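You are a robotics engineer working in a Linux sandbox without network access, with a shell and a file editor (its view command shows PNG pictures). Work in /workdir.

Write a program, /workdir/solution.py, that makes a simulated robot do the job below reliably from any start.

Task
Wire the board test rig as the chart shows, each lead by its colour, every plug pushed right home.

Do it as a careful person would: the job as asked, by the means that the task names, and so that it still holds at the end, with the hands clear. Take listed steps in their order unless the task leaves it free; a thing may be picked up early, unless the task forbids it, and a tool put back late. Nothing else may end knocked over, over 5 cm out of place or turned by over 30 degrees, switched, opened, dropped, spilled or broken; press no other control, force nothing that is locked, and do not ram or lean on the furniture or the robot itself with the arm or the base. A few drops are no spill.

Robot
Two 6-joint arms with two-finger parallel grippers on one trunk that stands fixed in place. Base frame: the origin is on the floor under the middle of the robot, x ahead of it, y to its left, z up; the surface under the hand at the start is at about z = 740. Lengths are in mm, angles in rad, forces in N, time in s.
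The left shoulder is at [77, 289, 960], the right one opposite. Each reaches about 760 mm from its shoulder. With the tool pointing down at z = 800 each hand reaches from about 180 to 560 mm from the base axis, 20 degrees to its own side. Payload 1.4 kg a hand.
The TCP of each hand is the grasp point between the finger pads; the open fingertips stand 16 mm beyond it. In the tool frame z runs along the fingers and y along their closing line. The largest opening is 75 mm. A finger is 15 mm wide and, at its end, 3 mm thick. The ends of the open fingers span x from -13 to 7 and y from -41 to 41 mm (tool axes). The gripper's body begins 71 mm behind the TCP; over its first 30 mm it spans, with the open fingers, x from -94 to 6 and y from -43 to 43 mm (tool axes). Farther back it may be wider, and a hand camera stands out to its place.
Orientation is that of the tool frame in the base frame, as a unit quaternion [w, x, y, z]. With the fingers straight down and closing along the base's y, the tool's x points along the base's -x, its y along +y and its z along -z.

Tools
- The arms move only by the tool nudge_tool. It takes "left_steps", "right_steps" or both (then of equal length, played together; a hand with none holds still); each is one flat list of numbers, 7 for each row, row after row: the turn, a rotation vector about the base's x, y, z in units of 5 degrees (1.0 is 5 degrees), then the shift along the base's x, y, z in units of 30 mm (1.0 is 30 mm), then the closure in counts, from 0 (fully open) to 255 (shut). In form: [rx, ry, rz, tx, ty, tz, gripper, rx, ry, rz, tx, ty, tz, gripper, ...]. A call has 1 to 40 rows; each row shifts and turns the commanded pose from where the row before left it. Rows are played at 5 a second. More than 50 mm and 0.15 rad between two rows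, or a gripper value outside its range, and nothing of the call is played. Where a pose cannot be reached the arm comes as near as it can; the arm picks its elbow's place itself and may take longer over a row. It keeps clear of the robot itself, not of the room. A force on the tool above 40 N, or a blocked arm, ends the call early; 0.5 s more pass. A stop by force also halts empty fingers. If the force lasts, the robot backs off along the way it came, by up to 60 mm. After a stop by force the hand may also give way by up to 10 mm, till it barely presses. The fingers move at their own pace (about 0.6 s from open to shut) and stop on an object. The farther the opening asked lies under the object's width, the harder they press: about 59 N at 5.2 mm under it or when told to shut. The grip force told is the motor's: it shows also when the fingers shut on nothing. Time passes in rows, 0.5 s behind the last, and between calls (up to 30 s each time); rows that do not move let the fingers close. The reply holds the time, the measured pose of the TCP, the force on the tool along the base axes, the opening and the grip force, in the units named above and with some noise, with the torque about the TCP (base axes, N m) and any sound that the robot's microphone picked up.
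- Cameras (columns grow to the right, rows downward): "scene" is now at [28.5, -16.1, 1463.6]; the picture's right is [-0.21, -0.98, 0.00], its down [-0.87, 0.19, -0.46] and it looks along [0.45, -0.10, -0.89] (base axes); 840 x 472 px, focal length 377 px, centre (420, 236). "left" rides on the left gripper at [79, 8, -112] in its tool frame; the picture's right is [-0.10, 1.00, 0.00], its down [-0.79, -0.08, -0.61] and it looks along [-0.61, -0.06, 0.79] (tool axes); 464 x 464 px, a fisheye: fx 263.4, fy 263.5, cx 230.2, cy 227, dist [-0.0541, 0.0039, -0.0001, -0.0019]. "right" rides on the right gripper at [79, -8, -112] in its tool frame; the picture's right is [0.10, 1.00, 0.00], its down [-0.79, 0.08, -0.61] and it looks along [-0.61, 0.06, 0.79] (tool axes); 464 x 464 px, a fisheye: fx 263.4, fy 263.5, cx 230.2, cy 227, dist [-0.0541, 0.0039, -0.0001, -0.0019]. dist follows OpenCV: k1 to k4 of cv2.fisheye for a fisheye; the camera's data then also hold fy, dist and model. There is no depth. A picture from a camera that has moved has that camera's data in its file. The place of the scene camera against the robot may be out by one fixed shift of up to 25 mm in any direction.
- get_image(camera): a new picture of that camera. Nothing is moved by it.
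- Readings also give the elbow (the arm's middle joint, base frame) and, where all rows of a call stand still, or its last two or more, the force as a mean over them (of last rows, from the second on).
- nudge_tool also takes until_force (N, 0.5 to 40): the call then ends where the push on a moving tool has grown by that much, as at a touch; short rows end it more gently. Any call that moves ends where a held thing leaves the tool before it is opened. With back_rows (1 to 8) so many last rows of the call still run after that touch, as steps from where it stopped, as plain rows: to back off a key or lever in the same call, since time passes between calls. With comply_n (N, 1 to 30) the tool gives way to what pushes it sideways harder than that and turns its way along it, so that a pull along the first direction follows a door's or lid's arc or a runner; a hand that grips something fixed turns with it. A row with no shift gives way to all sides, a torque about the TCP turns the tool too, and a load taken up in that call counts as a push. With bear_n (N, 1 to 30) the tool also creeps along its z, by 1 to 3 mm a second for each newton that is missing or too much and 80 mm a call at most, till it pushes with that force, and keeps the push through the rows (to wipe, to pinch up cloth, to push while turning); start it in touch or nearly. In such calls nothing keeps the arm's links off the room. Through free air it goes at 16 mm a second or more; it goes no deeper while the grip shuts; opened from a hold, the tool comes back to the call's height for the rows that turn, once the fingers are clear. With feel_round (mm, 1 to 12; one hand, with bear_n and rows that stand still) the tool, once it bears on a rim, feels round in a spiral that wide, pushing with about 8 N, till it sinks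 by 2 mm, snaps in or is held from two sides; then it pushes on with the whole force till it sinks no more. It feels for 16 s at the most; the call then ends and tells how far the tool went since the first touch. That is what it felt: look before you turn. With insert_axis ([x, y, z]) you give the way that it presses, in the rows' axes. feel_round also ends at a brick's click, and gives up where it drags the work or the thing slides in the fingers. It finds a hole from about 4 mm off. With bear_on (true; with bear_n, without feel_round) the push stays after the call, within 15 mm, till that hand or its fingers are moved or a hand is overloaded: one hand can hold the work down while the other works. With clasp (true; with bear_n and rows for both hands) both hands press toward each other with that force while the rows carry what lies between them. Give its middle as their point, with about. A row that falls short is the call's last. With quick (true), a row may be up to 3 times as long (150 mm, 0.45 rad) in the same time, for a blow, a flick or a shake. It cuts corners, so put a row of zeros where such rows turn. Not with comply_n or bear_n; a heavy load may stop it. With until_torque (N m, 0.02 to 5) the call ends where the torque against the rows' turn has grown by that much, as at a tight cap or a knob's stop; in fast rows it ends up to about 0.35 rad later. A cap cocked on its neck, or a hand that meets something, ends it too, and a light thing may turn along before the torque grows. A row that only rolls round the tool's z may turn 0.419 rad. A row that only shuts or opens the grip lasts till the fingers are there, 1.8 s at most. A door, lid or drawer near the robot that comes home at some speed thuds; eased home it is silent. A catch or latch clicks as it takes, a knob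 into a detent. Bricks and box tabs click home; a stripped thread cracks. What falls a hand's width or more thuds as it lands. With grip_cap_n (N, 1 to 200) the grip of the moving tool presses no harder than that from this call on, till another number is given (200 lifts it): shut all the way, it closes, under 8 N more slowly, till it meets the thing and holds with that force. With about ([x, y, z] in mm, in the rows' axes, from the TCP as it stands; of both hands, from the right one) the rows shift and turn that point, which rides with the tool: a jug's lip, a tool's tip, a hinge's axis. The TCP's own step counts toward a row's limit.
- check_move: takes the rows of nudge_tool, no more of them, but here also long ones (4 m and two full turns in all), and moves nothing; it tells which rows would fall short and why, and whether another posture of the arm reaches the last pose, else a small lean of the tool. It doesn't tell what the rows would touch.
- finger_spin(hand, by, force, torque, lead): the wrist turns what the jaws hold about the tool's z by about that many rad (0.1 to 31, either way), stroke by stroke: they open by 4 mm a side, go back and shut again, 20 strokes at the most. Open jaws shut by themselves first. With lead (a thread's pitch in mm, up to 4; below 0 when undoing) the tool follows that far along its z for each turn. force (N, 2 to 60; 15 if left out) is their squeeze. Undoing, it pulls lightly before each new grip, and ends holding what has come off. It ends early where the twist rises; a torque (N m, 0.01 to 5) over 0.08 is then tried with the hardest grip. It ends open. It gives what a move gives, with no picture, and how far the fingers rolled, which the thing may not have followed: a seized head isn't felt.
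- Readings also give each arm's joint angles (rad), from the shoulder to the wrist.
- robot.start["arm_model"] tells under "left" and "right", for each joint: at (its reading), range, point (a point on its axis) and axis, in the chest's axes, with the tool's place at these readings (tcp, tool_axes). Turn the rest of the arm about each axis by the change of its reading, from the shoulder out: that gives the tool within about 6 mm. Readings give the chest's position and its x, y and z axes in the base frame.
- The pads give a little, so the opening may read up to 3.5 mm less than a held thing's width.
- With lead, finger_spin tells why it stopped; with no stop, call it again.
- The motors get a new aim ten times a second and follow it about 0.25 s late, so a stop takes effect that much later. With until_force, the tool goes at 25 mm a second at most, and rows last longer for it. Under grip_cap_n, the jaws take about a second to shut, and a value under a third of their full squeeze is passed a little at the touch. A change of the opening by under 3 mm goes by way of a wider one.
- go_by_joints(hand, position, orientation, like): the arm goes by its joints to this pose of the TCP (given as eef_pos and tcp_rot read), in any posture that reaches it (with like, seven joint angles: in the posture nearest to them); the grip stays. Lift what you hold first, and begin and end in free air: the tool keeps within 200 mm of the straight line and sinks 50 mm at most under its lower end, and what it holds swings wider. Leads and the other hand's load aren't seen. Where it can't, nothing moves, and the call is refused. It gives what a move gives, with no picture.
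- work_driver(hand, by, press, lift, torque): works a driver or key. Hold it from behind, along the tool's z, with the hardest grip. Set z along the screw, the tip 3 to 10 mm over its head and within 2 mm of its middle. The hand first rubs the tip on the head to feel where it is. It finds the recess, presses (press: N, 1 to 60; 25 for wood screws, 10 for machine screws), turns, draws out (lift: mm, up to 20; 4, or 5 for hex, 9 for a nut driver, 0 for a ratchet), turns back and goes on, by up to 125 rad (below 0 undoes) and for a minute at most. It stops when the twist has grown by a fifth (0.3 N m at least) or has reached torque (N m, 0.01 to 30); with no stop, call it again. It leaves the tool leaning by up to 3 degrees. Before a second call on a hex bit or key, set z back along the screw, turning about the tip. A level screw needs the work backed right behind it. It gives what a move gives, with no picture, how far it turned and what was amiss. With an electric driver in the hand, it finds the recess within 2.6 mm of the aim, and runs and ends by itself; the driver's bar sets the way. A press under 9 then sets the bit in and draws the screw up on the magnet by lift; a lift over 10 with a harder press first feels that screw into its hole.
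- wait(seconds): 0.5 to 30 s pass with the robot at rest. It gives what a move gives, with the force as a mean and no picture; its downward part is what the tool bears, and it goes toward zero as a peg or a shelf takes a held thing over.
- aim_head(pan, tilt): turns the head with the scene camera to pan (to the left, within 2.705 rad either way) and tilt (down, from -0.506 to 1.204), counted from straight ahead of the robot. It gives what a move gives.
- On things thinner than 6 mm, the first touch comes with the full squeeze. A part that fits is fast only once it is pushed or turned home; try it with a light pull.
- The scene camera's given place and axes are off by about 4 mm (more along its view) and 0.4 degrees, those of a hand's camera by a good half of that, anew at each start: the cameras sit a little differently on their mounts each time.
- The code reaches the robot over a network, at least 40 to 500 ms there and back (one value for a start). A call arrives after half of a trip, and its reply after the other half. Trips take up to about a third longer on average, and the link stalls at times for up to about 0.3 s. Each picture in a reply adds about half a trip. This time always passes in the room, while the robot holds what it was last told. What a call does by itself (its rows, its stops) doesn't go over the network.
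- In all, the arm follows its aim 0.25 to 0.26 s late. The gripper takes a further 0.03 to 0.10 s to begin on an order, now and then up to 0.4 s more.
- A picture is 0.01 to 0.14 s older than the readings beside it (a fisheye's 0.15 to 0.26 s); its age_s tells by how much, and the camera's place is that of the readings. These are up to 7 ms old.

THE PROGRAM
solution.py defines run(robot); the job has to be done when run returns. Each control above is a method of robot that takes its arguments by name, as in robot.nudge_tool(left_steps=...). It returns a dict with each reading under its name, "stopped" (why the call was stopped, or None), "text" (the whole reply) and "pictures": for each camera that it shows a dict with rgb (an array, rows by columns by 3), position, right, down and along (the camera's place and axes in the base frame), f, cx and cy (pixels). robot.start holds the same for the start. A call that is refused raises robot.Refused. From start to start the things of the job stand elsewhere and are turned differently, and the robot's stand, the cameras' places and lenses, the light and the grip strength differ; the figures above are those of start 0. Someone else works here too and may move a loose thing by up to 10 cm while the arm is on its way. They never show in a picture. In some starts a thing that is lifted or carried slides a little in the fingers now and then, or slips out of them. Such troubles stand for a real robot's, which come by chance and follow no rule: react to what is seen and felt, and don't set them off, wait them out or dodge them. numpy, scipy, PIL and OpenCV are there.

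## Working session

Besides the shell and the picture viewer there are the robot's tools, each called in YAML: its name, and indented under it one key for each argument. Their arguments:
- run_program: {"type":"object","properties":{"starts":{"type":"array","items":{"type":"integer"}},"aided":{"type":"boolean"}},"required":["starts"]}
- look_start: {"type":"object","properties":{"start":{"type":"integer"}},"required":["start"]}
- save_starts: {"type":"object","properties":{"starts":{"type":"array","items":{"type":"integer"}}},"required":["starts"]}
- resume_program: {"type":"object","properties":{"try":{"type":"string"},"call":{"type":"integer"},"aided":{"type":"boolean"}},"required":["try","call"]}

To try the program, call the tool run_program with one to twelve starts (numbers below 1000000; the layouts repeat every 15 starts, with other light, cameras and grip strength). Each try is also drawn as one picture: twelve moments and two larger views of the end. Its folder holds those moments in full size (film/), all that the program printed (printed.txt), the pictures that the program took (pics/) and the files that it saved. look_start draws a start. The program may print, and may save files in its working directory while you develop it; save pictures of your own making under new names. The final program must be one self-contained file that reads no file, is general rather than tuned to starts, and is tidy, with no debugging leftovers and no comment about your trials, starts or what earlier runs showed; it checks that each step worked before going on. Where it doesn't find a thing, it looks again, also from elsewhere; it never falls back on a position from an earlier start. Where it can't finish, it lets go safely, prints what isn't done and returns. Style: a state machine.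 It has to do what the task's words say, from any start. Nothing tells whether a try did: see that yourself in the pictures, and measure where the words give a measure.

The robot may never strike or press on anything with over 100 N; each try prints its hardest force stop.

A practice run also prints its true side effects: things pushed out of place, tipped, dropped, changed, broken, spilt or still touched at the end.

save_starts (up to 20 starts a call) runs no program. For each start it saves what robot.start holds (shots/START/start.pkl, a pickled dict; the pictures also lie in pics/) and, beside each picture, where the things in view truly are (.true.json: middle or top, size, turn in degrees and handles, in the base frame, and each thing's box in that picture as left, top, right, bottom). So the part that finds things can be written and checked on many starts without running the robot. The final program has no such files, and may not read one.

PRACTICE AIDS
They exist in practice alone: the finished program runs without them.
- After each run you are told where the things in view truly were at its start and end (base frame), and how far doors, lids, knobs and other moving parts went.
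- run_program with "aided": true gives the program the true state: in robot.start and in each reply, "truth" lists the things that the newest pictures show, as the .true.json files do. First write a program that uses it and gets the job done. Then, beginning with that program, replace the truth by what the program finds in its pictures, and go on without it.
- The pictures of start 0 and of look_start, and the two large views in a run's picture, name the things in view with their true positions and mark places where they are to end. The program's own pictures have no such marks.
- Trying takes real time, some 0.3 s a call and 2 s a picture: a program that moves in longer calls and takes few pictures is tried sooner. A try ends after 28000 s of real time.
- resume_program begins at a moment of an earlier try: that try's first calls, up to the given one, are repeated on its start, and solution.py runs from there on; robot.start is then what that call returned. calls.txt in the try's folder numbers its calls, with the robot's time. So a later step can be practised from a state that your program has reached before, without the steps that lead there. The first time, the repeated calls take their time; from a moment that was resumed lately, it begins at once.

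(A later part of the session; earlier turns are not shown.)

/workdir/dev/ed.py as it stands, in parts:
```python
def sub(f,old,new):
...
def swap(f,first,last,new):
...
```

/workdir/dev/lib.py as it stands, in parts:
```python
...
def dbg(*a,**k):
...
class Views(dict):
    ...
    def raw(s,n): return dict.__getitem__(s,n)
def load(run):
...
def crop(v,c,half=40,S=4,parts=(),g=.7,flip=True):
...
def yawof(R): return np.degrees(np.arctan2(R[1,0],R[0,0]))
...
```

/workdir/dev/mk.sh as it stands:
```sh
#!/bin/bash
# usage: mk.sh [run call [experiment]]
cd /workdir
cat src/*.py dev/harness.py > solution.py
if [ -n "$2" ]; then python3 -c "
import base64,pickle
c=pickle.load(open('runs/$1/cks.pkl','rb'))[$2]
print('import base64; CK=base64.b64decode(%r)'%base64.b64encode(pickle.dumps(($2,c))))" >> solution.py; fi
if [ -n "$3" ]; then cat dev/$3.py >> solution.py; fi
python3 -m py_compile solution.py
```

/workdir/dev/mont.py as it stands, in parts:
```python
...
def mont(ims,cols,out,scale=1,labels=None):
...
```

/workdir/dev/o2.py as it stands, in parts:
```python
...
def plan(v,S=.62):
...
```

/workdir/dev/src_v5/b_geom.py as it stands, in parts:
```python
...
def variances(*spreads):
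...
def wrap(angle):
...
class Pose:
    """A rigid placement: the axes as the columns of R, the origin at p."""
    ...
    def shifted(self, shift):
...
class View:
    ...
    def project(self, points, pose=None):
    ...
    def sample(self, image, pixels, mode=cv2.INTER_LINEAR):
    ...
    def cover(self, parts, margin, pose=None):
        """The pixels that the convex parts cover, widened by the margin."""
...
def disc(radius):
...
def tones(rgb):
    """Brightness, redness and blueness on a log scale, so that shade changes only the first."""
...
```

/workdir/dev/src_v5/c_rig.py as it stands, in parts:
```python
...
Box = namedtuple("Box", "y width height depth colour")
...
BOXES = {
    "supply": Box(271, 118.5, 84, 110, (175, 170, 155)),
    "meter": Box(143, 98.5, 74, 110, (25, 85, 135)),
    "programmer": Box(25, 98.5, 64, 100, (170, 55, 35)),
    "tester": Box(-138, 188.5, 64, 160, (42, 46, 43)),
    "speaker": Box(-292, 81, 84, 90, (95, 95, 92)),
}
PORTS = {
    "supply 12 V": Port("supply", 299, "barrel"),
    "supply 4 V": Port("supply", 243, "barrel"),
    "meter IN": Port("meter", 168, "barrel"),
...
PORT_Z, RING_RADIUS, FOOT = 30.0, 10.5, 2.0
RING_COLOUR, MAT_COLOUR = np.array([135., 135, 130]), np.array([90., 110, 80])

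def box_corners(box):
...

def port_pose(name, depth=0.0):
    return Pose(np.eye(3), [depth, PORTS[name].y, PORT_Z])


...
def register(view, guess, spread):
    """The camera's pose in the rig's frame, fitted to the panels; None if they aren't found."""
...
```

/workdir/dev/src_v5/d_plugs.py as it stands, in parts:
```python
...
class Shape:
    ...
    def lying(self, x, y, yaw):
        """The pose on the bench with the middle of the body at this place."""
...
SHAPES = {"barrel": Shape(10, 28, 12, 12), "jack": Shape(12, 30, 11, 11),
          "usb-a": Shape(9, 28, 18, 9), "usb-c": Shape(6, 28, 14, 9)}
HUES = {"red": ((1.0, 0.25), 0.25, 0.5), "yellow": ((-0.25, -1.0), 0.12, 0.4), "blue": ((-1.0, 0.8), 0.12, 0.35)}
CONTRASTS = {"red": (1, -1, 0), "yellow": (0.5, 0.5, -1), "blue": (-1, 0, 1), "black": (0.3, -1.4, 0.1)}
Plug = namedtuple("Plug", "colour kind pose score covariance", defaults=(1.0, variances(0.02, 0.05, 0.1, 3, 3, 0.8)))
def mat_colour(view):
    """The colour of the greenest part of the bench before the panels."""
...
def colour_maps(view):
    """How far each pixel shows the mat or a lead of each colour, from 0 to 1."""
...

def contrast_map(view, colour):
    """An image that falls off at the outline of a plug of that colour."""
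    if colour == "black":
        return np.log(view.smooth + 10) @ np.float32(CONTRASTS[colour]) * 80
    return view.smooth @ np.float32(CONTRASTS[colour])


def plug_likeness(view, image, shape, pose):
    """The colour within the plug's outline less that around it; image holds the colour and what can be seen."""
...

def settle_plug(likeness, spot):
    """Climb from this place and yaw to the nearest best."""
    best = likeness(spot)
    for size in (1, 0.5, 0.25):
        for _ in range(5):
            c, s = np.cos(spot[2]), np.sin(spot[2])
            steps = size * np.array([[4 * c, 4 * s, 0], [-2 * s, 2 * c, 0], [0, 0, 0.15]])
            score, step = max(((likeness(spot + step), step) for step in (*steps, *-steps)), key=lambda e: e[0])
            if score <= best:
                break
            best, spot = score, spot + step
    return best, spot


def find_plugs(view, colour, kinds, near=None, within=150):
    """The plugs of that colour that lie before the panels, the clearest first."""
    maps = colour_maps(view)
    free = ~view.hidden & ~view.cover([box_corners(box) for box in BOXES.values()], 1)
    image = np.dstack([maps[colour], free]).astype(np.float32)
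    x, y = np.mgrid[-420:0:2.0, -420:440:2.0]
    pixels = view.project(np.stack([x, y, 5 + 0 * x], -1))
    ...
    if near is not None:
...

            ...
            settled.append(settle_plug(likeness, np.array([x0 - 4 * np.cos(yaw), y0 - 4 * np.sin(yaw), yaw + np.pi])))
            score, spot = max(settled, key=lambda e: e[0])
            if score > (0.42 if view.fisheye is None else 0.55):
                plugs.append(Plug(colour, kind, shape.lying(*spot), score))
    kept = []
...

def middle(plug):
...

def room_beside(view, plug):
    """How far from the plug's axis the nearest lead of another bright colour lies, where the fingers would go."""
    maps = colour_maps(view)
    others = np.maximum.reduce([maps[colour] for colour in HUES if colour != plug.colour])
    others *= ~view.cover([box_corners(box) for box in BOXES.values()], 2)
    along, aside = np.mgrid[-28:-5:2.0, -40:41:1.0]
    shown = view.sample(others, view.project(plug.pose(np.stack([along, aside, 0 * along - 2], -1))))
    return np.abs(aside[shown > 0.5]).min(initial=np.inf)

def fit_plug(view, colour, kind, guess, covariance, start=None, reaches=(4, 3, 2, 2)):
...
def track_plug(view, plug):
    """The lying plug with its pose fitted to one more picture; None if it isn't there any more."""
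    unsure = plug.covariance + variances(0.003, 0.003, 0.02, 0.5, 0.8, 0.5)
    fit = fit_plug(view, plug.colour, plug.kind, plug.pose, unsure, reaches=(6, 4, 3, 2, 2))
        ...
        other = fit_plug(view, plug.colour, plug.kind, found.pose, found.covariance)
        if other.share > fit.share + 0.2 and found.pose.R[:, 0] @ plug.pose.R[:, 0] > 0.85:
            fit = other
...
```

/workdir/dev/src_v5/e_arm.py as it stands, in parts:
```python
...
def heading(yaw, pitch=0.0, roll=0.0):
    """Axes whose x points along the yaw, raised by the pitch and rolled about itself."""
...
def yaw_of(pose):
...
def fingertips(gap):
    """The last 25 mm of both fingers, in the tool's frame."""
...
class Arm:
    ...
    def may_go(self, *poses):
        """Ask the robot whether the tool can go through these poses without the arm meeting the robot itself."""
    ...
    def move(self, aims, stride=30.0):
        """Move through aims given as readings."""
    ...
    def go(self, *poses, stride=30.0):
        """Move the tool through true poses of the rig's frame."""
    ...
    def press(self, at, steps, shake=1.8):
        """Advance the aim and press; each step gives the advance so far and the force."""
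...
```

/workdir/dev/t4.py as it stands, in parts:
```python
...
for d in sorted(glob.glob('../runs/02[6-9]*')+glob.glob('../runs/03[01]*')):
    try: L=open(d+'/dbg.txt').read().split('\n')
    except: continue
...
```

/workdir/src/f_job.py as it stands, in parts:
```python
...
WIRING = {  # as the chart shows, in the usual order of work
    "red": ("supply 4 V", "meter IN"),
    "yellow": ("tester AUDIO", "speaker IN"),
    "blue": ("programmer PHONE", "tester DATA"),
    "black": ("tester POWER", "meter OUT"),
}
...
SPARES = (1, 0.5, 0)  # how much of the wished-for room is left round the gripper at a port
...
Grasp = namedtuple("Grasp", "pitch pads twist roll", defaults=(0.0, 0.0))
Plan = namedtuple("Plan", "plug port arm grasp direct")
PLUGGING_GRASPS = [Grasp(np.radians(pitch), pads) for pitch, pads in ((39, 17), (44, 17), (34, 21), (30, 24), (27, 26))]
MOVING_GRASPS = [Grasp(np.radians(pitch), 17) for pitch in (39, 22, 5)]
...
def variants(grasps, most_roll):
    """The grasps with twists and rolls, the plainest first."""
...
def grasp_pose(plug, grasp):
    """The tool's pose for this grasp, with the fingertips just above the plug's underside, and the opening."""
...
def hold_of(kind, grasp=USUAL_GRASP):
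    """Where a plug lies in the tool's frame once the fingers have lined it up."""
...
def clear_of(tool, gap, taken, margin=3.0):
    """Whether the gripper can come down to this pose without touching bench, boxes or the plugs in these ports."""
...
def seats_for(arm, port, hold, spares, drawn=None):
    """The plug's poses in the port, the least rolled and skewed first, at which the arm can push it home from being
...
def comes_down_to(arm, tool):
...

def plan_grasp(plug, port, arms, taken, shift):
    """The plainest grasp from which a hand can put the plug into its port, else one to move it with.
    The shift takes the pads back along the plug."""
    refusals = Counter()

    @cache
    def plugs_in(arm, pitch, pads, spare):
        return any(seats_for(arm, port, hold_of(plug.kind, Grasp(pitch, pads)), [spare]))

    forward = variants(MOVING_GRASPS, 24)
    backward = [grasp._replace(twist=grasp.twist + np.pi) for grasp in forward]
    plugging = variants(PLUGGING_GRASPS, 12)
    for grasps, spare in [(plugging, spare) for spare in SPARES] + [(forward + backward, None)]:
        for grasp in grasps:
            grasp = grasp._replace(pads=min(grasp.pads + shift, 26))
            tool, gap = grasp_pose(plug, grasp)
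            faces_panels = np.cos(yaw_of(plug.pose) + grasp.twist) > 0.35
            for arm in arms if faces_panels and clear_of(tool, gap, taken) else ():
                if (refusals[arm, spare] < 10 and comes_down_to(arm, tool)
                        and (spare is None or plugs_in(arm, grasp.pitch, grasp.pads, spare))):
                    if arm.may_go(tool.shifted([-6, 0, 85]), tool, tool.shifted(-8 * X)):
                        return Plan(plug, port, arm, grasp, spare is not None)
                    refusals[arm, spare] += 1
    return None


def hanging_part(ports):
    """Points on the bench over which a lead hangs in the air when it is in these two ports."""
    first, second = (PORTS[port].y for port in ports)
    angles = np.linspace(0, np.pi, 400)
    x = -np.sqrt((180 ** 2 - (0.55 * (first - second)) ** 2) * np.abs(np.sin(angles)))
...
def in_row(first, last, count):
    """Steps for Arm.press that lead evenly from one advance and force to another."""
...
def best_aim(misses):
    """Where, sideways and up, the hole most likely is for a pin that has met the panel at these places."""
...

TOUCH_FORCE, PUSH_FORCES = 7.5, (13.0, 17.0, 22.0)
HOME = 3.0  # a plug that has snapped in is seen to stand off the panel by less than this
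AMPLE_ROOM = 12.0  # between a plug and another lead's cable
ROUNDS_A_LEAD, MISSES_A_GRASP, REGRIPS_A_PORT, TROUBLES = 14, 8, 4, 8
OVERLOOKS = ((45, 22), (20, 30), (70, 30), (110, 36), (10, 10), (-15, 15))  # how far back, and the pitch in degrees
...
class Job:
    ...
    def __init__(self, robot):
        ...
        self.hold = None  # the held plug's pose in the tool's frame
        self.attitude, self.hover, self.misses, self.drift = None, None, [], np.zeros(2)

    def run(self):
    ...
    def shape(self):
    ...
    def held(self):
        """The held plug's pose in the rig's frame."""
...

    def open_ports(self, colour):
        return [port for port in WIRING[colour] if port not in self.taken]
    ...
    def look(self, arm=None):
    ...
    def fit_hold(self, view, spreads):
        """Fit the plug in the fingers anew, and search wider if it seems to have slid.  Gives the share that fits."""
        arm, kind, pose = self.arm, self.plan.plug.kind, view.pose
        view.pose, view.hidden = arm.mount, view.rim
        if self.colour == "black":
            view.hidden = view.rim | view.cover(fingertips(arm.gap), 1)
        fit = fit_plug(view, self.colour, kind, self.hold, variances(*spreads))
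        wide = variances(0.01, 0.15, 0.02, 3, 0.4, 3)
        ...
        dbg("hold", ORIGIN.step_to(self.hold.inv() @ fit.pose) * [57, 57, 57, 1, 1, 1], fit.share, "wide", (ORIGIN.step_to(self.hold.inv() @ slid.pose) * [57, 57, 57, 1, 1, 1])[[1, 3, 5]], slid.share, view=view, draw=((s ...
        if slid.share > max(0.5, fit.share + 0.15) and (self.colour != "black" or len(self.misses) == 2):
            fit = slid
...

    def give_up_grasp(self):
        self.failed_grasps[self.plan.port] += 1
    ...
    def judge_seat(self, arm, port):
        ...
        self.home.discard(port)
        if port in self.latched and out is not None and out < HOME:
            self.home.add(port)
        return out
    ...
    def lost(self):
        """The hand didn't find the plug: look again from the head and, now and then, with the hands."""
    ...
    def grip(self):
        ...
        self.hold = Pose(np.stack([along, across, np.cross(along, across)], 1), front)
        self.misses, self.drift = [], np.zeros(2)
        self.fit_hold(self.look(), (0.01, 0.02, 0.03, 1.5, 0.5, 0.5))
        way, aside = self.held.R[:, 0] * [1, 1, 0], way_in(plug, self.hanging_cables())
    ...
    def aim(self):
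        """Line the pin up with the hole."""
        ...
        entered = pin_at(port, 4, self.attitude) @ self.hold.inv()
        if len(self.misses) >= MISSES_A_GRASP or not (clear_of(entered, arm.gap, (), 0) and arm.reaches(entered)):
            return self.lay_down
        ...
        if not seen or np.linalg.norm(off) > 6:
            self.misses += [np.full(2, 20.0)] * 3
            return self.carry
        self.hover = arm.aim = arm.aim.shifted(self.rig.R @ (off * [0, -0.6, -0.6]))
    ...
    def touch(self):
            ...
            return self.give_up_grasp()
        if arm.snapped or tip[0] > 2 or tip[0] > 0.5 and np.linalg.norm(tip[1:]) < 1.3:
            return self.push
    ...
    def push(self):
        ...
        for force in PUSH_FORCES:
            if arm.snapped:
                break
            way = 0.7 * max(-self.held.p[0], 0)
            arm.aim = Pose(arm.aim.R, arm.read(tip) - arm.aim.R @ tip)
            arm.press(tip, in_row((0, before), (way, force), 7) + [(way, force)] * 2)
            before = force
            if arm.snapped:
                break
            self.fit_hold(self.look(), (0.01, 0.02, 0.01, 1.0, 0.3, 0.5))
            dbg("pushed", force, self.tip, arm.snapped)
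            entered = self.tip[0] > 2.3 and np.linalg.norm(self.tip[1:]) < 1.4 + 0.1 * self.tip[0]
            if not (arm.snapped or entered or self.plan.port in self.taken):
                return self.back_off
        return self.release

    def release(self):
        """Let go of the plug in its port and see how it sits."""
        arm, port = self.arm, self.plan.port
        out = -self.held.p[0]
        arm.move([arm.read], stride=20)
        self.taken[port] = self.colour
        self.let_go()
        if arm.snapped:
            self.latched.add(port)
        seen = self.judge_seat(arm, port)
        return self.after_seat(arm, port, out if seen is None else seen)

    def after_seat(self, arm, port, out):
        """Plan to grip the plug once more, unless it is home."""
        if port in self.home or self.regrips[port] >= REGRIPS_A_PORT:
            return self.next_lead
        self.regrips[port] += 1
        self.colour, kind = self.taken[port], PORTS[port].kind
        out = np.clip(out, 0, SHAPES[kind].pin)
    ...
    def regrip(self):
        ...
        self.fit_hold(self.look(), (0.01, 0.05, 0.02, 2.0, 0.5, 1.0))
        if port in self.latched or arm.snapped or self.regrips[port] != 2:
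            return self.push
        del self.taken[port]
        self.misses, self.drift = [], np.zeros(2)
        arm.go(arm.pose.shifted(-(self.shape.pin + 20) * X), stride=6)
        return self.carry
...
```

```bash
cd /workdir/dev; cp -r ../src src_v5b; cat ed.py; cat > e_tmp.py <<'E'
from ed import *
sub('c','''RING_COLOUR, MAT_COLOUR''','''ROW = Box(0, 660, 60, 90, None)  # fills the dark gaps between the boxes
RING_COLOUR, MAT_COLOUR''') if 'ROW =' not in open('../src/c_rig.py').read() and False else None
s=open('../src/c_rig.py').read()
s=s.replace('''PORTS = {
    "supply 12 V"''','''ROW = Box(0, 660, 60, 90, None)  # takes in the dark gaps between the boxes
PORTS = {
    "supply 12 V"''')
s=s.replace('''def port_pose(name''','''def rig_cover(view, margin):
    return view.cover([box_corners(box) for box in (*BOXES.values(), ROW)], margin)


def port_pose(name''')
open('../src/c_rig.py','w').write(s)
sub('d','''    free = ~view.hidden & ~view.cover([box_corners(box) for box in BOXES.values()], 1)
''','''    free = ~view.hidden & ~rig_cover(view, 1)
''')
sub('d','''def contrast_map(view, colour):''','''def other_leads(view, colour, margin=0):
    """The pixels that show a lead of another colour, if that is a bright one."""
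    maps = colour_maps(view)
    shown = np.maximum.reduce([maps[other] for other in HUES if other != colour]) > 0.5
    return cv2.dilate(np.uint8(shown & ~rig_cover(view, 2)), disc(margin)) > 0


def contrast_map(view, colour):''')
swap('d','''def room_beside(view, plug):''','''    return np.abs(aside[shown > 0.5]).min(initial=np.inf)''','''def room_beside(view, plug):
    """How far from the plug's axis the nearest other lead lies, where the fingers would go."""
    along, aside = np.mgrid[-28:-5:2.0, -40:41:1.0]
    pixels = view.project(plug.pose(np.stack([along, aside, 0 * along - 2], -1)))
    return np.abs(aside[view.sample(np.float32(other_leads(view, plug.colour)), pixels) > 0.5]).min(initial=np.inf)''')
sub('d','''    unsure = plug.covariance + variances(0.003''','''    view.hidden = view.hidden | other_leads(view, plug.colour, 3)
    unsure = plug.covariance + variances(0.003''')
sub('d','''if other.share > fit.share + 0.2 and found''','''if other.share > max(fit.share + 0.2, 0.7) and found''')
E
python3 e_tmp.py; cat > t6.py <<'E'
from lib import *
import glob,re
# shares of the logged tracks with and without the mask
for d in sorted(glob.glob('../runs/031*')+glob.glob('../runs/028_start117')+glob.glob('../runs/030_start13[012]')):
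    run=d.split('/')[-1]; V,L=load(run); out=[]; S=[]
    for l in open(d+'/dbg.txt'):
        w=l.split()
        if w[2:3]==['plugs']: colour=w[3]; kinds=re.findall(r'\[([a-z-]+) ',l)
        if w[2:3]==['plan']:
            port=' '.join(w[4:6]) if w[5]!='4' else 'supply 4 V'; kind=PORTS[port].kind; colour=[c for c in WIRING if port in WIRING[c]][0]; go=True
        if w[2:3]==['state'] and w[3]=='survey': go=False
        if w[2:3]==['track'] and go and int(w[0]) in V:
            a=[float(x) for x in re.findall(r'-?\d+\.?\d*',l[l.find('['):])]
            pose=Pose(heading(*np.radians(a[3:6])),a[:3]); v=V[int(w[0])]
            cov=variances(.02,.02,.03,1,1,.6)
            f0=fit_plug(v,colour,kind,pose,cov); v.hidden=v.hidden|other_leads(v,colour,3); f1=fit_plug(v,colour,kind,pose,cov)
            S.append(f1.share-f0.share)
            if abs(f1.share-f0.share)>.05 or np.abs(f1.pose.p-f0.pose.p).max()>.5: out.append(f'{w[0]}{colour[:3]}:{f0.share:.2f}>{f1.share:.2f},{np.linalg.norm(f1.pose.p-f0.pose.p):.1f}')
    print(run,len(S),*out)
E
python3 t6.py; python3 - <<'E'
from lib import *
V,L=load('031_start153')
for n in (279,284):
    v=V[n]; print([(p.pose.p.round(),round(yawof(p.pose.R)),round(p.score,2)) for p in find_plugs(v,'black',['barrel'],np.array([-15,100,0]),180)])
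V,L=load('031_start162')
p=Plug('black','barrel',Pose(heading(np.radians(-80.47),np.radians(1.8)),[-130.28,-80.83,5.9]),1,variances(.02,.02,.02,.5,.5,.5))
for n in (287,289): 
    q=track_plug(V[n],p); print(q.pose.p)
E
```

```text
def sub(f,old,new):
    f='/workdir/src/'+{'a':'a_head','b':'b_geom','c':'c_rig','d':'d_plugs','e':'e_arm','f':'f_job'}[f]+'.py'
    s=open(f).read(); assert s.count(old)==1,(f,s.count(old),old[:70]); open(f,'w').write(s.replace(old,new))
def swap(f,first,last,new):
    f='/workdir/src/'+{'a':'a_head','b':'b_geom','c':'c_rig','d':'d_plugs','e':'e_arm','f':'f_job'}[f]+'.py'
    s=open(f).read(); assert s.count(first)==1,(f,s.count(first),first); i=s.index(first); j=s.index(last,i+1) if last else len(s)
    open(f,'w').write(s[:i]+new+s[j:])Traceback (most recent call last):
  File "/workdir/dev/t6.py", line 1, in <module>
    from lib import *
  File "/workdir/dev/lib.py", line 6, in <module>
    exec(compile(src,'built','exec'),globals())
         ~~~~~~~^^^^^^^^^^^^^^^^^^^^
  File "built", line 585
    return np.abs(aside[view.sample(np.float32(other_leads(view, plug.colour)), pixels) > 0.5]).min(initial=np.inf)    return np.abs(aside[shown > 0.5]).min(initial=np.inf)
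                                                                                                                       ^^^^^^
SyntaxError: invalid syntax
Traceback (most recent call last):
  File "<stdin>", line 1, in <module>
  File "/workdir/dev/lib.py", line 6, in <module>
    exec(compile(src,'built','exec'),globals())
         ~~~~~~~^^^^^^^^^^^^^^^^^^^^
  File "built", line 585
    return np.abs(aside[view.sample(np.float32(other_leads(view, plug.colour)), pixels) > 0.5]).min(initial=np.inf)    return np.abs(aside[shown > 0.5]).min(initial=np.inf)
                                                                                                                       ^^^^^^
SyntaxError: invalid syntax
```

```bash
cd /workdir/dev; python3 - <<'E'
from ed import *
sub('d','''    return np.abs(aside[shown > 0.5]).min(initial=np.inf)''','')
E
python3 t6.py; python3 - <<'E'
from lib import *
V,L=load('031_start153')
for n in (279,284):
    v=V[n]; print([(p.pose.p.round(),round(yawof(p.pose.R)),round(p.score,2)) for p in find_plugs(v,'black',['barrel'],np.array([-15,100,0]),180)])
V,L=load('031_start162')
p=Plug('black','barrel',Pose(heading(np.radians(-80.47),np.radians(1.8)),[-130.28,-80.83,5.9]),1,variances(.02,.02,.02,.5,.5,.5))
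for n in (287,289): 
    q=track_plug(V[n],p); print(q.pose.p)
E
```

```text
028_start117 16 246bla:0.70>0.83,0.1 286bla:0.62>0.79,0.3
030_start130 18
030_start131 19
030_start132 17 367bla:0.85>1.00,0.0 374bla:0.45>0.68,0.1 376bla:0.77>0.88,0.1
031_start153 32 339bla:0.55>0.62,0.3 348bla:0.46>0.52,1.1 354bla:0.55>0.60,0.1 376bla:0.68>0.79,0.1 383bla:0.42>0.52,0.1 405bla:0.65>0.83,0.0 412bla:0.58>0.89,0.2 541bla:0.35>0.45,0.1 555bla:0.55>0.63,0.5
031_start155 16
031_start157 17
031_start158 16 502bla:0.79>0.88,0.0
031_start159 16
031_start162 21 287bla:0.68>0.81,0.6 289bla:0.55>0.82,0.3
031_start164 16 146yel:0.82>0.95,0.2
031_start172 19
[(array([-2., 92.,  6.]), -31, np.float64(0.8)), (array([ -1., -72.,   6.]), -11, np.float64(0.44)), (array([-96., 115.,   6.]), 76, np.float64(0.42))]
[(array([-32., 112.,   6.]), 144, np.float64(0.71))]
[-129.99  -80.72    5.74]
[-129.44  -80.71    5.88]
```

```bash
cd /workdir/dev; cat > t7.py <<'E'
from lib import *
V,L=load('031_start153')
v=V[284]; sh=SHAPES['barrel']
maps=colour_maps(v); free=~v.hidden&~rig_cover(v,1)
image=np.dstack([maps['black'],free]).astype(np.float32)
lk=lambda s: plug_likeness(v,image,sh,sh.lying(*s))
a=settle_plug(lk,np.array([-20,103,np.radians(144)])); b=settle_plug(lk,np.array([-14,99,np.radians(-33)]))
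print(a,b)
c=v.project(np.array([-20,103,6.]))
ims=[crop(v,c,half=40,S=6,parts=[((sh.body,sh.relief,sh.stub),sh.lying(*s[1]),(0,255,0))]) for s in (a,b)]
v.rgb=np.dstack([255*maps['black'],255*maps['black']*free,100*~free]).astype(np.float32)
ims.append(crop(v,c,half=40,S=6,g=1))
mont(ims,3,'/workdir/v/a.png',1)
E
python3 t7.py
```

```text
(np.float64(0.7205132959637406), array([-20.81, 103.59,   2.51])) (np.float64(0.7077239265082891), array([-14.  ,  99.  ,  -0.54]))
```

View /workdir/v/a.png

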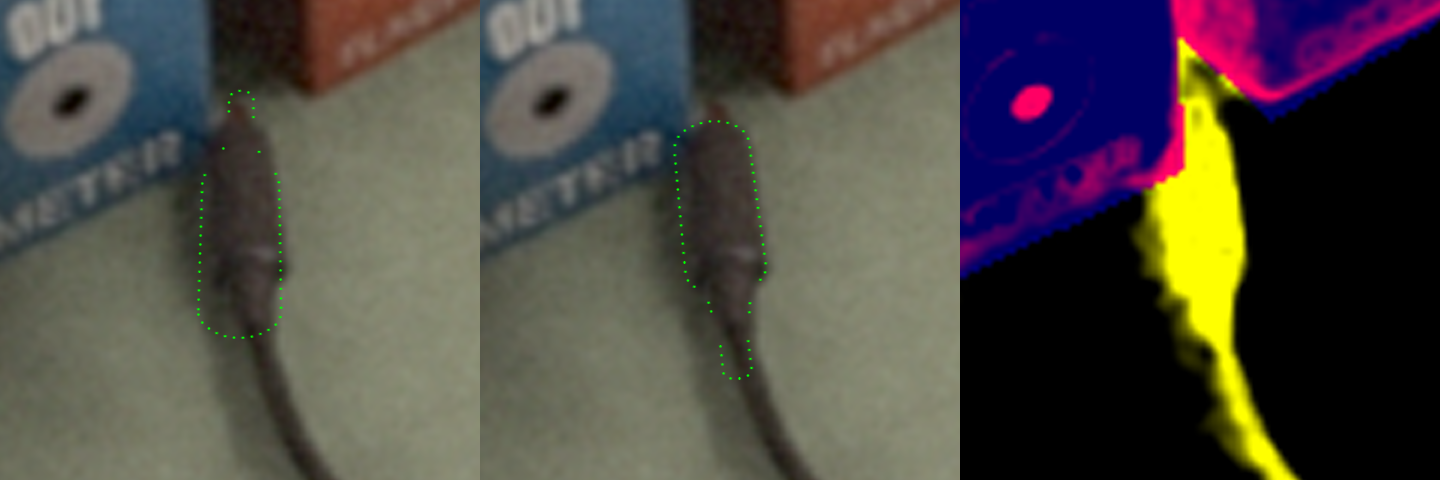

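```bash
cd /workdir/dev; python3 - <<'E'
from ed import *
sub('d','''def settle_plug(likeness, spot):''','''def tail_likeness(view, image, shape, pose):
    """How clearly a cable runs on behind the plug, at whatever bend."""
    bend, along = np.mgrid[-0.8:0.81:0.08, 6:29:2.0]
    points = np.stack([-shape.length - 14 - along * np.cos(bend), along * np.sin(bend), 0 * along - 2], -1)
    return view.sample(image, view.project(pose(points))).prod(-1).mean(1).max()


def settle_plug(likeness, spot):''')
sub('d','''            score, spot = max(settled, key=lambda e: e[0])
''','''            score, spot = max(settled, key=lambda e: e[0] + 0.2 * tail_likeness(view, image, shape, shape.lying(*e[1])))
''')
E
cat > t8.py <<'E'
from lib import *
import lib,glob,re
from multiprocessing import Pool
def one(d):
    run=d.split('/')[-1]; V,L=load(run); out=[]; N=0; taken={}
    for l in open(d+'/dbg.txt'):
        w=l.split()
        if w[2:3]==['plugs']:
            colour=w[3]; old=re.findall(r'\[([a-z-]+) \[\s*(\S+)\s+(\S+?)\s*\] (\S+) (\S+)\]',l)
            for kind,x,y,yaw,sc in old:
                n=int(w[0]); v=V[n]; p=np.array([float(x),float(y),0]); yaw=float(yaw); mid=p-14*heading(np.radians(yaw))[:,0]
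                got=find_plugs(v,colour,[kind],mid,18); N+=1
                if not got: out.append(f'{n}{colour[:3]}:lost({sc},{x},{y})'); continue
                g=got[0]; dy=np.degrees(wrap(yaw_of(g.pose)-np.radians(yaw)))
                if abs(dy)>25 or np.linalg.norm(g.pose.p[:2]-p[:2])>8: out.append(f"{n}{'H' if v.fisheye is None else ''}{colour[:3]}:{yaw:.0f}>{yaw+dy:.0f}({sc},{g.score:.2f})")
    return f'{run} {N} '+' '.join(out)
with Pool(4) as P:
    for s in P.map(one,sorted(glob.glob('../runs/03[01]*'))): print(s)
E
nproc; time python3 t8.py
```

```text
2
030_start120 36 
030_start121 36 
030_start122 36 
030_start123 36 
030_start124 36 
030_start127 46 
030_start130 36 
030_start131 36 
030_start132 37 281Hbla:-90>86(0.75,0.74)
030_start142 34 
030_start146 36 
030_start147 36 
031_start153 50 284bla:144>-29(0.71,0.71)
031_start155 36 
031_start157 34 
031_start158 36 
031_start159 36 
031_start162 36 
031_start164 36 
031_start172 36 5Hyel:12>10(0.60,0.61)
real	0m34.133s
user	1m3.241s
sys	0m4.067s
```

```bash
cd /workdir/dev; grep -E "^ *(243|28[0-9]) .*(plugs|plan|track)" ../runs/030_start132/dbg.txt | cut -c1-140;  cat > t9.py <<'E'
from lib import *
V,L=load('030_start132')
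v=V[281]; sh=SHAPES['barrel']
maps=colour_maps(v); free=~v.hidden&~rig_cover(v,1)
image=np.dstack([maps['black'],free]).astype(np.float32)
ps=find_plugs(v,'black',['barrel']); ims=[]
for p in ps[:1]:
    lk=lambda s: plug_likeness(v,image,sh,sh.lying(*s))
    m=middle(p)
    for yaw in (yaw_of(p.pose),yaw_of(p.pose)+np.pi):
        a=settle_plug(lk,np.array([m[0],m[1],yaw])); print(a,tail_likeness(v,image,sh,sh.lying(*a[1])))
        ims.append(crop(v,v.project(m),half=40,S=6,parts=[((sh.body,sh.relief,sh.stub),sh.lying(*a[1]),(0,255,0))],flip=False))
v.rgb=np.dstack([255*maps['black'],255*maps['black']*free,100*~free]).astype(np.float32)
ims.append(crop(v,v.project(m),half=40,S=6,g=1,flip=False))
mont(ims,3,'/workdir/v/a.png',1)
E
python3 t9.py
```

```text
 243   294 track [-104.5   -50.86    5.87] [-39.65  -0.45   0.01] share 1.00
 243   294 plan right meter OUT [39.  0.  0.] 17 True
 281   352 plugs black [barrel [-12. -96.] -90 0.75]
 284   356 plugs black [barrel [-131.  -68.] -68 0.64]
(np.float64(0.7610588517988793), array([-12.5 , -81.  ,  -1.57])) 0.10804707
(np.float64(0.6598523845006021), array([-12.5 , -75.  ,   1.57])) 0.16487108
```

View /workdir/v/a.png

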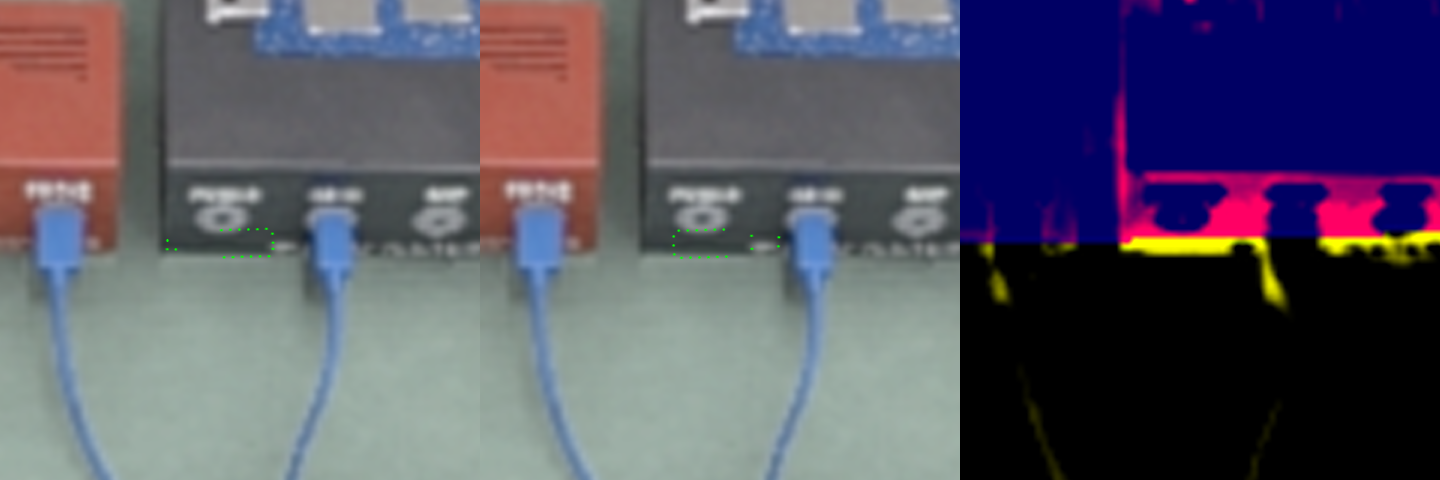

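```bash
cd /workdir/dev; cat > t8.py <<'E'
from lib import *
import lib,glob,re
from multiprocessing import Pool
def one(d):
    run=d.split('/')[-1]; V,L=load(run); T=[]; R=[]
    for n in V:
        v=V[n]
        if v.fisheye is None and 'plugs' in v.d['tag']:
            f=register(v,v.pose,np.array([.007,.007,.007,6,6,6])); pts=np.array([(0,y,0) for y in (-300,0,300)],float)
            R.append(np.abs(v.project(pts,f.pose)-v.project(pts)).max() if f else 9)
    for l in open(d+'/dbg.txt'):
        w=l.split()
        if w[2:3]==['plugs']:
            colour=w[3]; old=re.findall(r'\[([a-z-]+) \[\s*(\S+)\s+(\S+?)\s*\] (\S+) (\S+)\]',l)
            v=V[int(w[0])]; image=np.dstack([colour_maps(v)[colour],~v.hidden&~rig_cover(v,1)]).astype(np.float32)
            for kind,x,y,yaw,sc in old:
                sh=SHAPES[kind]; pose=Pose(heading(np.radians(float(yaw))),[float(x),float(y),sh.height/2])
                T.append((round(float(tail_likeness(v,image,sh,pose)),2),w[0]+('H' if v.fisheye is None else '')+colour[:3],sc))
    T.sort()
    return f'{run} head px {max(R):.1f} tails {T[:3]} median {T[len(T)//2][0]}'.replace("'",'')
with Pool(2) as P:
    for s in P.map(one,sorted(glob.glob('../runs/03[01]*'))): print(s)
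E
time python3 t8.py
```

```text
030_start120 head px 0.0 tails [(0.21, 45Hred, 0.62), (0.22, 117Hyel, 0.54), (0.22, 5Hyel, 0.60)] median 0.85
030_start121 head px 0.1 tails [(0.33, 4Hyel, 0.63), (0.34, 88Hyel, 0.62), (0.35, 88Hyel, 0.63)] median 0.9
030_start122 head px 0.1 tails [(0.23, 5Hyel, 0.56), (0.23, 89Hyel, 0.57), (0.28, 133Hyel, 0.58)] median 0.94
030_start123 head px 5.8 tails [(0.07, 133Hyel, 0.51), (0.14, 5Hyel, 0.56), (0.14, 89Hyel, 0.55)] median 0.54
030_start124 head px 10.8 tails [(0.01, 4Hyel, 0.56), (0.02, 80Hyel, 0.55), (0.06, 118Hyel, 0.55)] median 0.74
030_start127 head px 0.2 tails [(0.0, 158Hyel, 0.46), (0.0, 5Hyel, 0.46), (0.03, 158Hyel, 0.48)] median 0.65
030_start130 head px 0.1 tails [(0.15, 132Hyel, 0.54), (0.19, 56Hred, 0.61), (0.19, 5Hred, 0.63)] median 0.62
030_start131 head px 0.1 tails [(0.22, 51Hred, 0.62), (0.25, 5Hred, 0.65), (0.27, 5Hred, 0.65)] median 0.78
030_start132 head px 8.2 tails [(0.07, 5Hyel, 0.51), (0.07, 77Hyel, 0.51), (0.1, 117Hyel, 0.49)] median 0.56
030_start142 head px 0.1 tails [(0.01, 184Hyel, 0.45), (0.01, 9Hyel, 0.46), (0.06, 226Hyel, 0.48)] median 0.69
030_start146 head px 0.1 tails [(0.39, 83Hyel, 0.65), (0.4, 5Hyel, 0.65), (0.41, 129Hyel, 0.65)] median 0.85
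030_start147 head px 5.1 tails [(0.25, 5Hyel, 0.62), (0.25, 87Hyel, 0.61), (0.28, 127Hyel, 0.61)] median 0.82
031_start153 head px 0.1 tails [(0.23, 308bla, 0.61), (0.29, 336bla, 0.55), (0.35, 125Hyel, 0.62)] median 0.83
031_start155 head px 0.1 tails [(0.0, 121Hyel, 0.43), (0.01, 5Hyel, 0.49), (0.01, 81Hyel, 0.49)] median 0.39
031_start157 head px 0.1 tails [(0.0, 211Hyel, 0.43), (0.02, 170Hyel, 0.44), (0.03, 5Hyel, 0.43)] median 0.58
031_start158 head px 0.1 tails [(0.03, 81Hyel, 0.49), (0.04, 81Hyel, 0.49), (0.06, 5Hyel, 0.48)] median 0.68
031_start159 head px 0.1 tails [(0.06, 128Hyel, 0.48), (0.08, 4Hyel, 0.51), (0.08, 4Hyel, 0.51)] median 0.71
031_start162 head px 0.1 tails [(0.11, 115Hyel, 0.52), (0.16, 5Hyel, 0.55), (0.16, 77Hyel, 0.55)] median 0.67
031_start164 head px 0.1 tails [(0.08, 5Hblu, 0.66), (0.08, 85Hyel, 0.47), (0.09, 5Hyel, 0.46)] median 0.54
031_start172 head px 0.1 tails [(0.14, 217Hyel, 0.60), (0.14, 217Hyel, 0.61), (0.15, 5Hyel, 0.60)] median 0.81
real	0m49.577s
user	1m30.401s
sys	0m2.825s
```

```bash
cd /workdir/dev; cat > t9.py <<'E'
from lib import *
ims=[]
for run in ('031_start155','031_start157','030_start146'):
    V,L=load(run); v=V[5] if 5 in V else V[4]
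    p=find_plugs(v,'yellow',['jack']); print([(round(q.score,2)) for q in p], mat_colour(v))
    c=v.project(middle(p[0])); maps=colour_maps(v)
    rgb = v.smooth * (MAT_COLOUR / mat_colour(v)).astype(np.float32); hue = (tones(rgb) - tones(MAT_COLOUR))[..., 1:]
    i,j=np.round(c[::-1]).astype(int); print(v.rgb[i,j],hue[i,j],maps['yellow'][i,j],maps['red'][i,j])
    ims.append(crop(v,c,half=30,S=6,flip=False,g=1))
    v.rgb=np.dstack([255*maps['red'],255*maps['yellow'],255*maps['black']]).astype(np.float32)
    ims.append(crop(v,c,half=30,S=6,g=1,flip=False))
mont(ims,6,'/workdir/v/a.png',1)
E
python3 t9.py
```

```text
[np.float64(0.49), np.float64(0.45)] [129.95 143.26 114.92]
[224. 179.  58.] [ 0.28 -0.69] 1.0 0.0
[np.float64(0.43)] [144.52 152.5  121.58]
[213. 170.  74.] [ 0.23 -0.46] 0.7009965 0.0
[np.float64(0.68), np.float64(0.65)] [102.87 108.42  86.51]
[206. 155.  40.] [ 0.3 -0.9] 1.0 0.0
```

View /workdir/v/a.png

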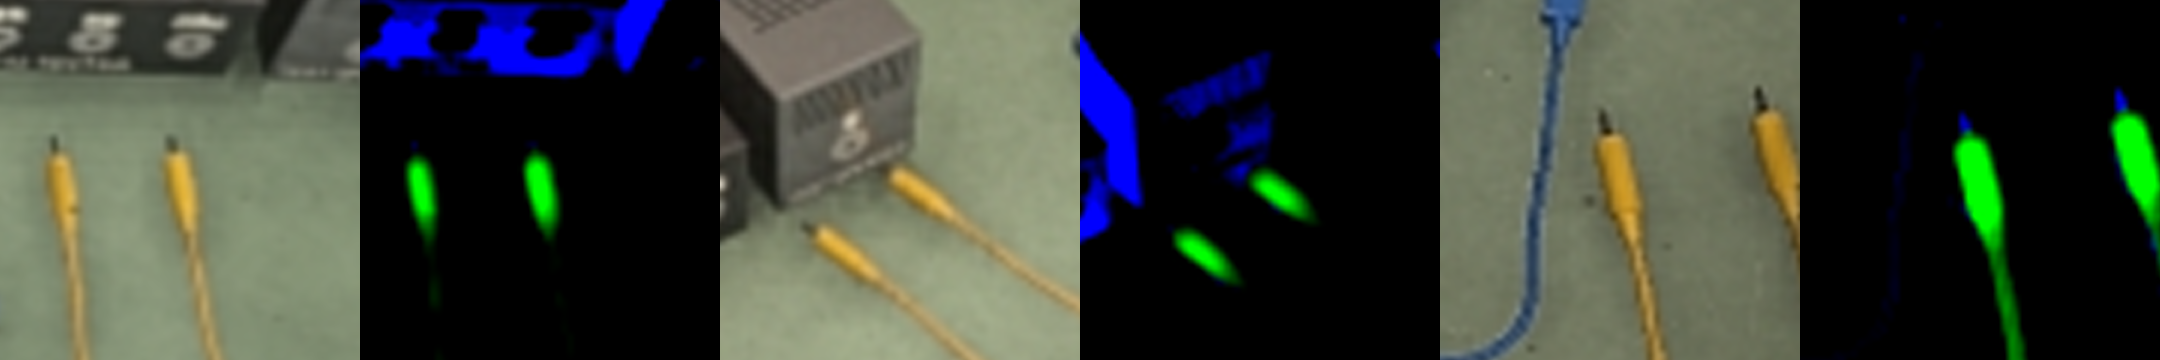

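```bash
cd /workdir/dev; cat > t10.py <<'E'
from lib import *
import lib,glob,re
from multiprocessing import Pool
def one(d):
    run=d.split('/')[-1]; V,L=load(run); out=[]
    heads=[n for n in V if V.raw(n)['lens'][2] is None and 'plugs' in V.raw(n)['tag']]
    hand=[int(l.split()[0]) for l in open(d+'/dbg.txt') if 'plugs yellow' in l and int(l.split()[0]) not in heads]
    for low,span in ((.12,.4),(.07,.28)):
        lib.HUES['yellow']=((-0.25,-1.0),low,span)
        out.append(' | '.join(' '.join(f'{p.score:.2f}' for p in find_plugs(V[n],'yellow',['jack'])) for n in heads[:1]+hand[:1]))
    return f'{run} {out[0]}   ->   {out[1]}'
with Pool(2) as P:
    for s in P.map(one,sorted(glob.glob('../runs/031*')+glob.glob('../runs/030_start1[34]*')+glob.glob('../runs/030_start12[017]'))): print(s)
E
time python3 t10.py
```

```text
030_start120 0.60 0.60 | 0.85 0.85   ->   0.61 0.61 | 0.89 0.88
030_start121 0.63 0.63 | 0.84 0.83   ->   0.67 0.67 | 0.87 0.87
030_start127 0.47 0.46 | 0.86 0.83   ->   0.54 0.50 | 0.90 0.89
030_start130 0.57 0.56 | 0.87 0.85   ->   0.61 0.58 | 0.88 0.85
030_start131 0.63 0.62 | 0.84 0.78   ->   0.68 0.67 | 0.88 0.86
030_start132 0.51 0.51 | 0.82 0.79   ->   0.65 0.62 | 0.88 0.86
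030_start142 0.46 | 0.78 0.76   ->   0.53 0.52 | 0.86 0.84
030_start146 0.68 0.65 | 0.85 0.79   ->   0.72 0.71 0.45 0.42 | 0.88 0.85
030_start147 0.63 0.62 | 0.82 0.82   ->   0.70 0.69 | 0.87 0.87
031_start153 0.64 0.64 | 0.86 0.83   ->   0.68 0.66 0.50 0.46 0.42 | 0.88 0.87 0.58
031_start155 0.49 0.45 | 0.85 0.83   ->   0.58 0.57 | 0.88 0.87
031_start157 0.43 | 0.81 0.80   ->   0.52 0.46 | 0.87 0.86
031_start158 0.49 0.48 | 0.86 0.85   ->   0.58 0.57 | 0.87 0.86
031_start159 0.51 0.51 | 0.84 0.83   ->   0.61 0.60 | 0.88 0.87
031_start162 0.58 0.55 | 0.82 0.82   ->   0.61 0.61 | 0.86 0.85
031_start164 0.51 0.46 | 0.85 0.81   ->   0.60 0.58 | 0.87 0.87
031_start172 0.61 0.60 | 0.83 0.79   ->   0.69 0.66 | 0.88 0.86
real	0m10.237s
user	0m18.228s
sys	0m0.709s
```

```bash
cd /workdir/dev; cat > e_tmp.py <<'E'
from ed import *
sub('d','''"yellow": ((-0.25, -1.0), 0.12, 0.4)''','''"yellow": ((-0.25, -1.0), 0.1, 0.33)''')
swap('f','''def plan_grasp(plug''','''def hanging_part(''','''def plan_grasp(plug, port, arms, taken, shift):
    """The plainest grasp from which a hand can put the plug into its port, else one to move it with.
    The shift takes the pads back along the plug."""
    refused = {arm: [] for arm in arms}

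    def worth_asking(arm, grasp):
        return all(abs(grasp.pitch - other.pitch) + abs(grasp.twist - other.twist) > 0.1 for other in refused[arm])

    @cache
    def plugs_in(arm, pitch, pads, spare):
        return any(seats_for(arm, port, hold_of(plug.kind, Grasp(pitch, pads)), [spare]))

    forward = variants(MOVING_GRASPS, 24)
    backward = [grasp._replace(twist=grasp.twist + np.pi) for grasp in forward]
    plugging = variants(PLUGGING_GRASPS, 12)
    for grasps, spare in [(plugging, spare) for spare in SPARES] + [(forward + backward, None)]:
        for grasp in grasps:
            grasp = grasp._replace(pads=min(grasp.pads + shift, 26))
            tool, gap = grasp_pose(plug, grasp)
            faces_panels = np.cos(yaw_of(plug.pose) + grasp.twist) > 0.35
            for arm in arms if faces_panels and clear_of(tool, gap, taken) else ():
                if (worth_asking(arm, grasp) and comes_down_to(arm, tool)
                        and (spare is None or plugs_in(arm, grasp.pitch, grasp.pads, spare))):
                    if arm.may_go(tool.shifted([-6, 0, 85]), tool, tool.shifted(-8 * X)):
                        return Plan(plug, port, arm, grasp, spare is not None)
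                    refused[arm].append(grasp)
    return None


''')
sub('f','''TOUCH_FORCE, PUSH_FORCES = 7.5, (13.0, 17.0, 22.0)
HOME = 3.0  # a plug that has snapped in is seen to stand off the panel by less than this
''','''TOUCH_FORCE, PUSH_FORCES, HOME_FORCE = 7.5, (13.0, 17.0, 22.0), 16.0
FLUSH = {"barrel": 0.6, "jack": 0.4, "usb-a": 1.6, "usb-c": 1.6}  # how far off the panel a plug that is home may seem
''')
sub('f','''        if port in self.latched and out is not None and out < HOME:
''','''        if port in self.latched and out is not None and out < FLUSH[PORTS[port].kind] + 1.5 * bool(self.regrips[port]):
''')
sub('f','''        view.pose, view.hidden = arm.mount, view.rim
        if self.colour == "black":
            view.hidden = view.rim | view.cover(fingertips(arm.gap), 1)
''','''        view.hidden = view.rim | other_leads(view, self.colour, 3)
        view.pose = arm.mount
        if self.colour == "black":
            view.hidden |= view.cover(fingertips(arm.gap), 1)
''')
sub('f','''    def give_up_grasp(self):''','''    def shove(self, before, force):
        """From where the held plug stands, push it into its port with a force that rises to this."""
        arm, tip, way = self.arm, self.hold(self.shape.pin * X), 0.7 * max(-self.held.p[0], 0)
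        arm.aim = Pose(arm.aim.R, arm.read(tip) - arm.aim.R @ tip)
        arm.press(tip, in_row((0, before), (way, force), 7) + [(way, force)] * 2)

    def give_up_grasp(self):''')
swap('f','''        if arm.snapped or tip[0] > 2 or''','''    def release(self):''','''        if arm.snapped:
            return self.press_home
        return self.push if self.pin_is_in(2.0, 3.5) or self.pin_is_in(0.5, 1.3) else self.back_off

    def back_off(self):
        """After a miss, draw back, and allow for how the arm strayed on its way in."""
        tip = self.tip
        self.drift += 0.6 * np.clip(tip[1:] - best_aim(self.misses), -3, 3)
        self.misses.append(tip[1:])
        self.doubt += 1 if tip[0] < 4 else 4  # a pin that seems to be in the panel doesn't lie in the fingers as thought
        self.arm.move([self.arm.aim, self.hover], stride=12)
        return self.aim

    def push(self):
        """Push harder and harder until the plug snaps in."""
        arm = self.arm
        for before, force in zip((TOUCH_FORCE, *PUSH_FORCES), PUSH_FORCES):
            self.shove(before, force)
            if not arm.snapped:
                self.fit_hold(self.look(), (0.01, 0.02, 0.01, 1.0, 0.3, 0.5))
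                dbg("pushed", force, self.tip, arm.snapped)
            if arm.snapped:
                return self.press_home
            if not (self.pin_is_in(2.3, 1.4 + 0.1 * self.tip[0]) or self.plan.port in self.taken):
                return self.back_off
        return self.release

    def press_home(self):
        """The snap comes a little before the end of the way, so push once more."""
        self.shove(TOUCH_FORCE, HOME_FORCE)
        return self.release

''')
sub('f','''    def open_ports(self, colour):''','''    def pin_is_in(self, depth, aside):
        """Whether the pin's tip is at least that deep, but no deeper than can be, and that near the port's axis."""
        return depth < self.tip[0] < self.shape.pin + 4 and np.linalg.norm(self.tip[1:]) < aside

    def open_ports(self, colour):''')
sub('f','''        if port in self.latched or arm.snapped or self.regrips[port] != 2:
            return self.push
        del self.taken[port]
        self.misses, self.drift = [], np.zeros(2)
''','''        if port in self.latched or arm.snapped:
            return self.press_home
        if self.regrips[port] != 2:
            return self.push
        del self.taken[port]
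        self.forget_misses()
''')
sub('f','''        self.misses, self.drift = [], np.zeros(2)
        self.fit_hold''','''        self.forget_misses()
        self.fit_hold''')
sub('f','''        self.attitude, self.hover, self.misses, self.drift = None, None, [], np.zeros(2)
''','''        self.attitude = self.hover = None
        self.forget_misses()
''')
sub('f','''    def shove(self, before, force):''','''    def forget_misses(self):
        self.misses, self.drift = [], np.zeros(2)
        self.doubt = 0  # grows with each miss, till the plug is laid down and grasped anew

    def shove(self, before, force):''')
sub('f','''if len(self.misses) >= MISSES_A_GRASP or not''','''if self.doubt >= DOUBT_A_GRASP or not''')
sub('f','''            self.misses += [np.full(2, 20.0)] * 3
''','''            self.doubt += 3
''')
sub('f','''ROUNDS_A_LEAD, MISSES_A_GRASP,''','''ROUNDS_A_LEAD, DOUBT_A_GRASP,''')
sub('f','''(self.colour != "black" or len(self.misses) == 2)''','''(self.colour != "black" or self.doubt in (2, 4))''')
E
python3 e_tmp.py; awk 'length>120 && !/^ *dbg/ {print FILENAME": "$0}' ../src/*.py; cat > t6.py <<'E'
from lib import *
import glob,re
# how much of the held plug's outline the mask of other leads would hide
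for d in sorted(glob.glob('../runs/031*')):
    run=d.split('/')[-1]; V,L=load(run); out=[]
    for l in open(d+'/dbg.txt'):
        w=l.split()
        if w[2:3]==['plan']:
            port=' '.join(w[4:6]) if w[5]!='4' else 'supply 4 V'; colour=[c for c in WIRING if port in WIRING[c]][0]
        if w[2:3]==['hold'] and int(w[0]) in V:
            v=V[int(w[0])]; px=v.d['draw'][-1]; m=v.sample(np.float32(other_leads(v,colour,3)),px).mean()
            if m>.03: out.append(f'{w[0]}{colour[:3]}:{m:.2f}')
    print(run,*out)
E
python3 t6.py
```

```text
../src/f_job.py:         self.doubt += 1 if tip[0] < 4 else 4  # a pin that seems to be in the panel doesn't lie in the fingers as thought
031_start153 358bla:0.04 385bla:0.14 387bla:0.12 414bla:0.21 564bla:0.12 567bla:0.15
031_start155
031_start157
031_start158 504bla:0.18
031_start159
031_start162 61red:0.21 291bla:0.32 294bla:0.49 438bla:0.05 441bla:0.27
031_start164
031_start172
```

```bash
cd /workdir/dev; python3 - <<'E'
from ed import *
sub('f','''  # a pin that seems to be in the panel doesn't lie in the fingers as thought''','''  # a pin that seems to be in the panel isn't held as was thought''')
E
./mk.sh
```

```text
(no output)
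```

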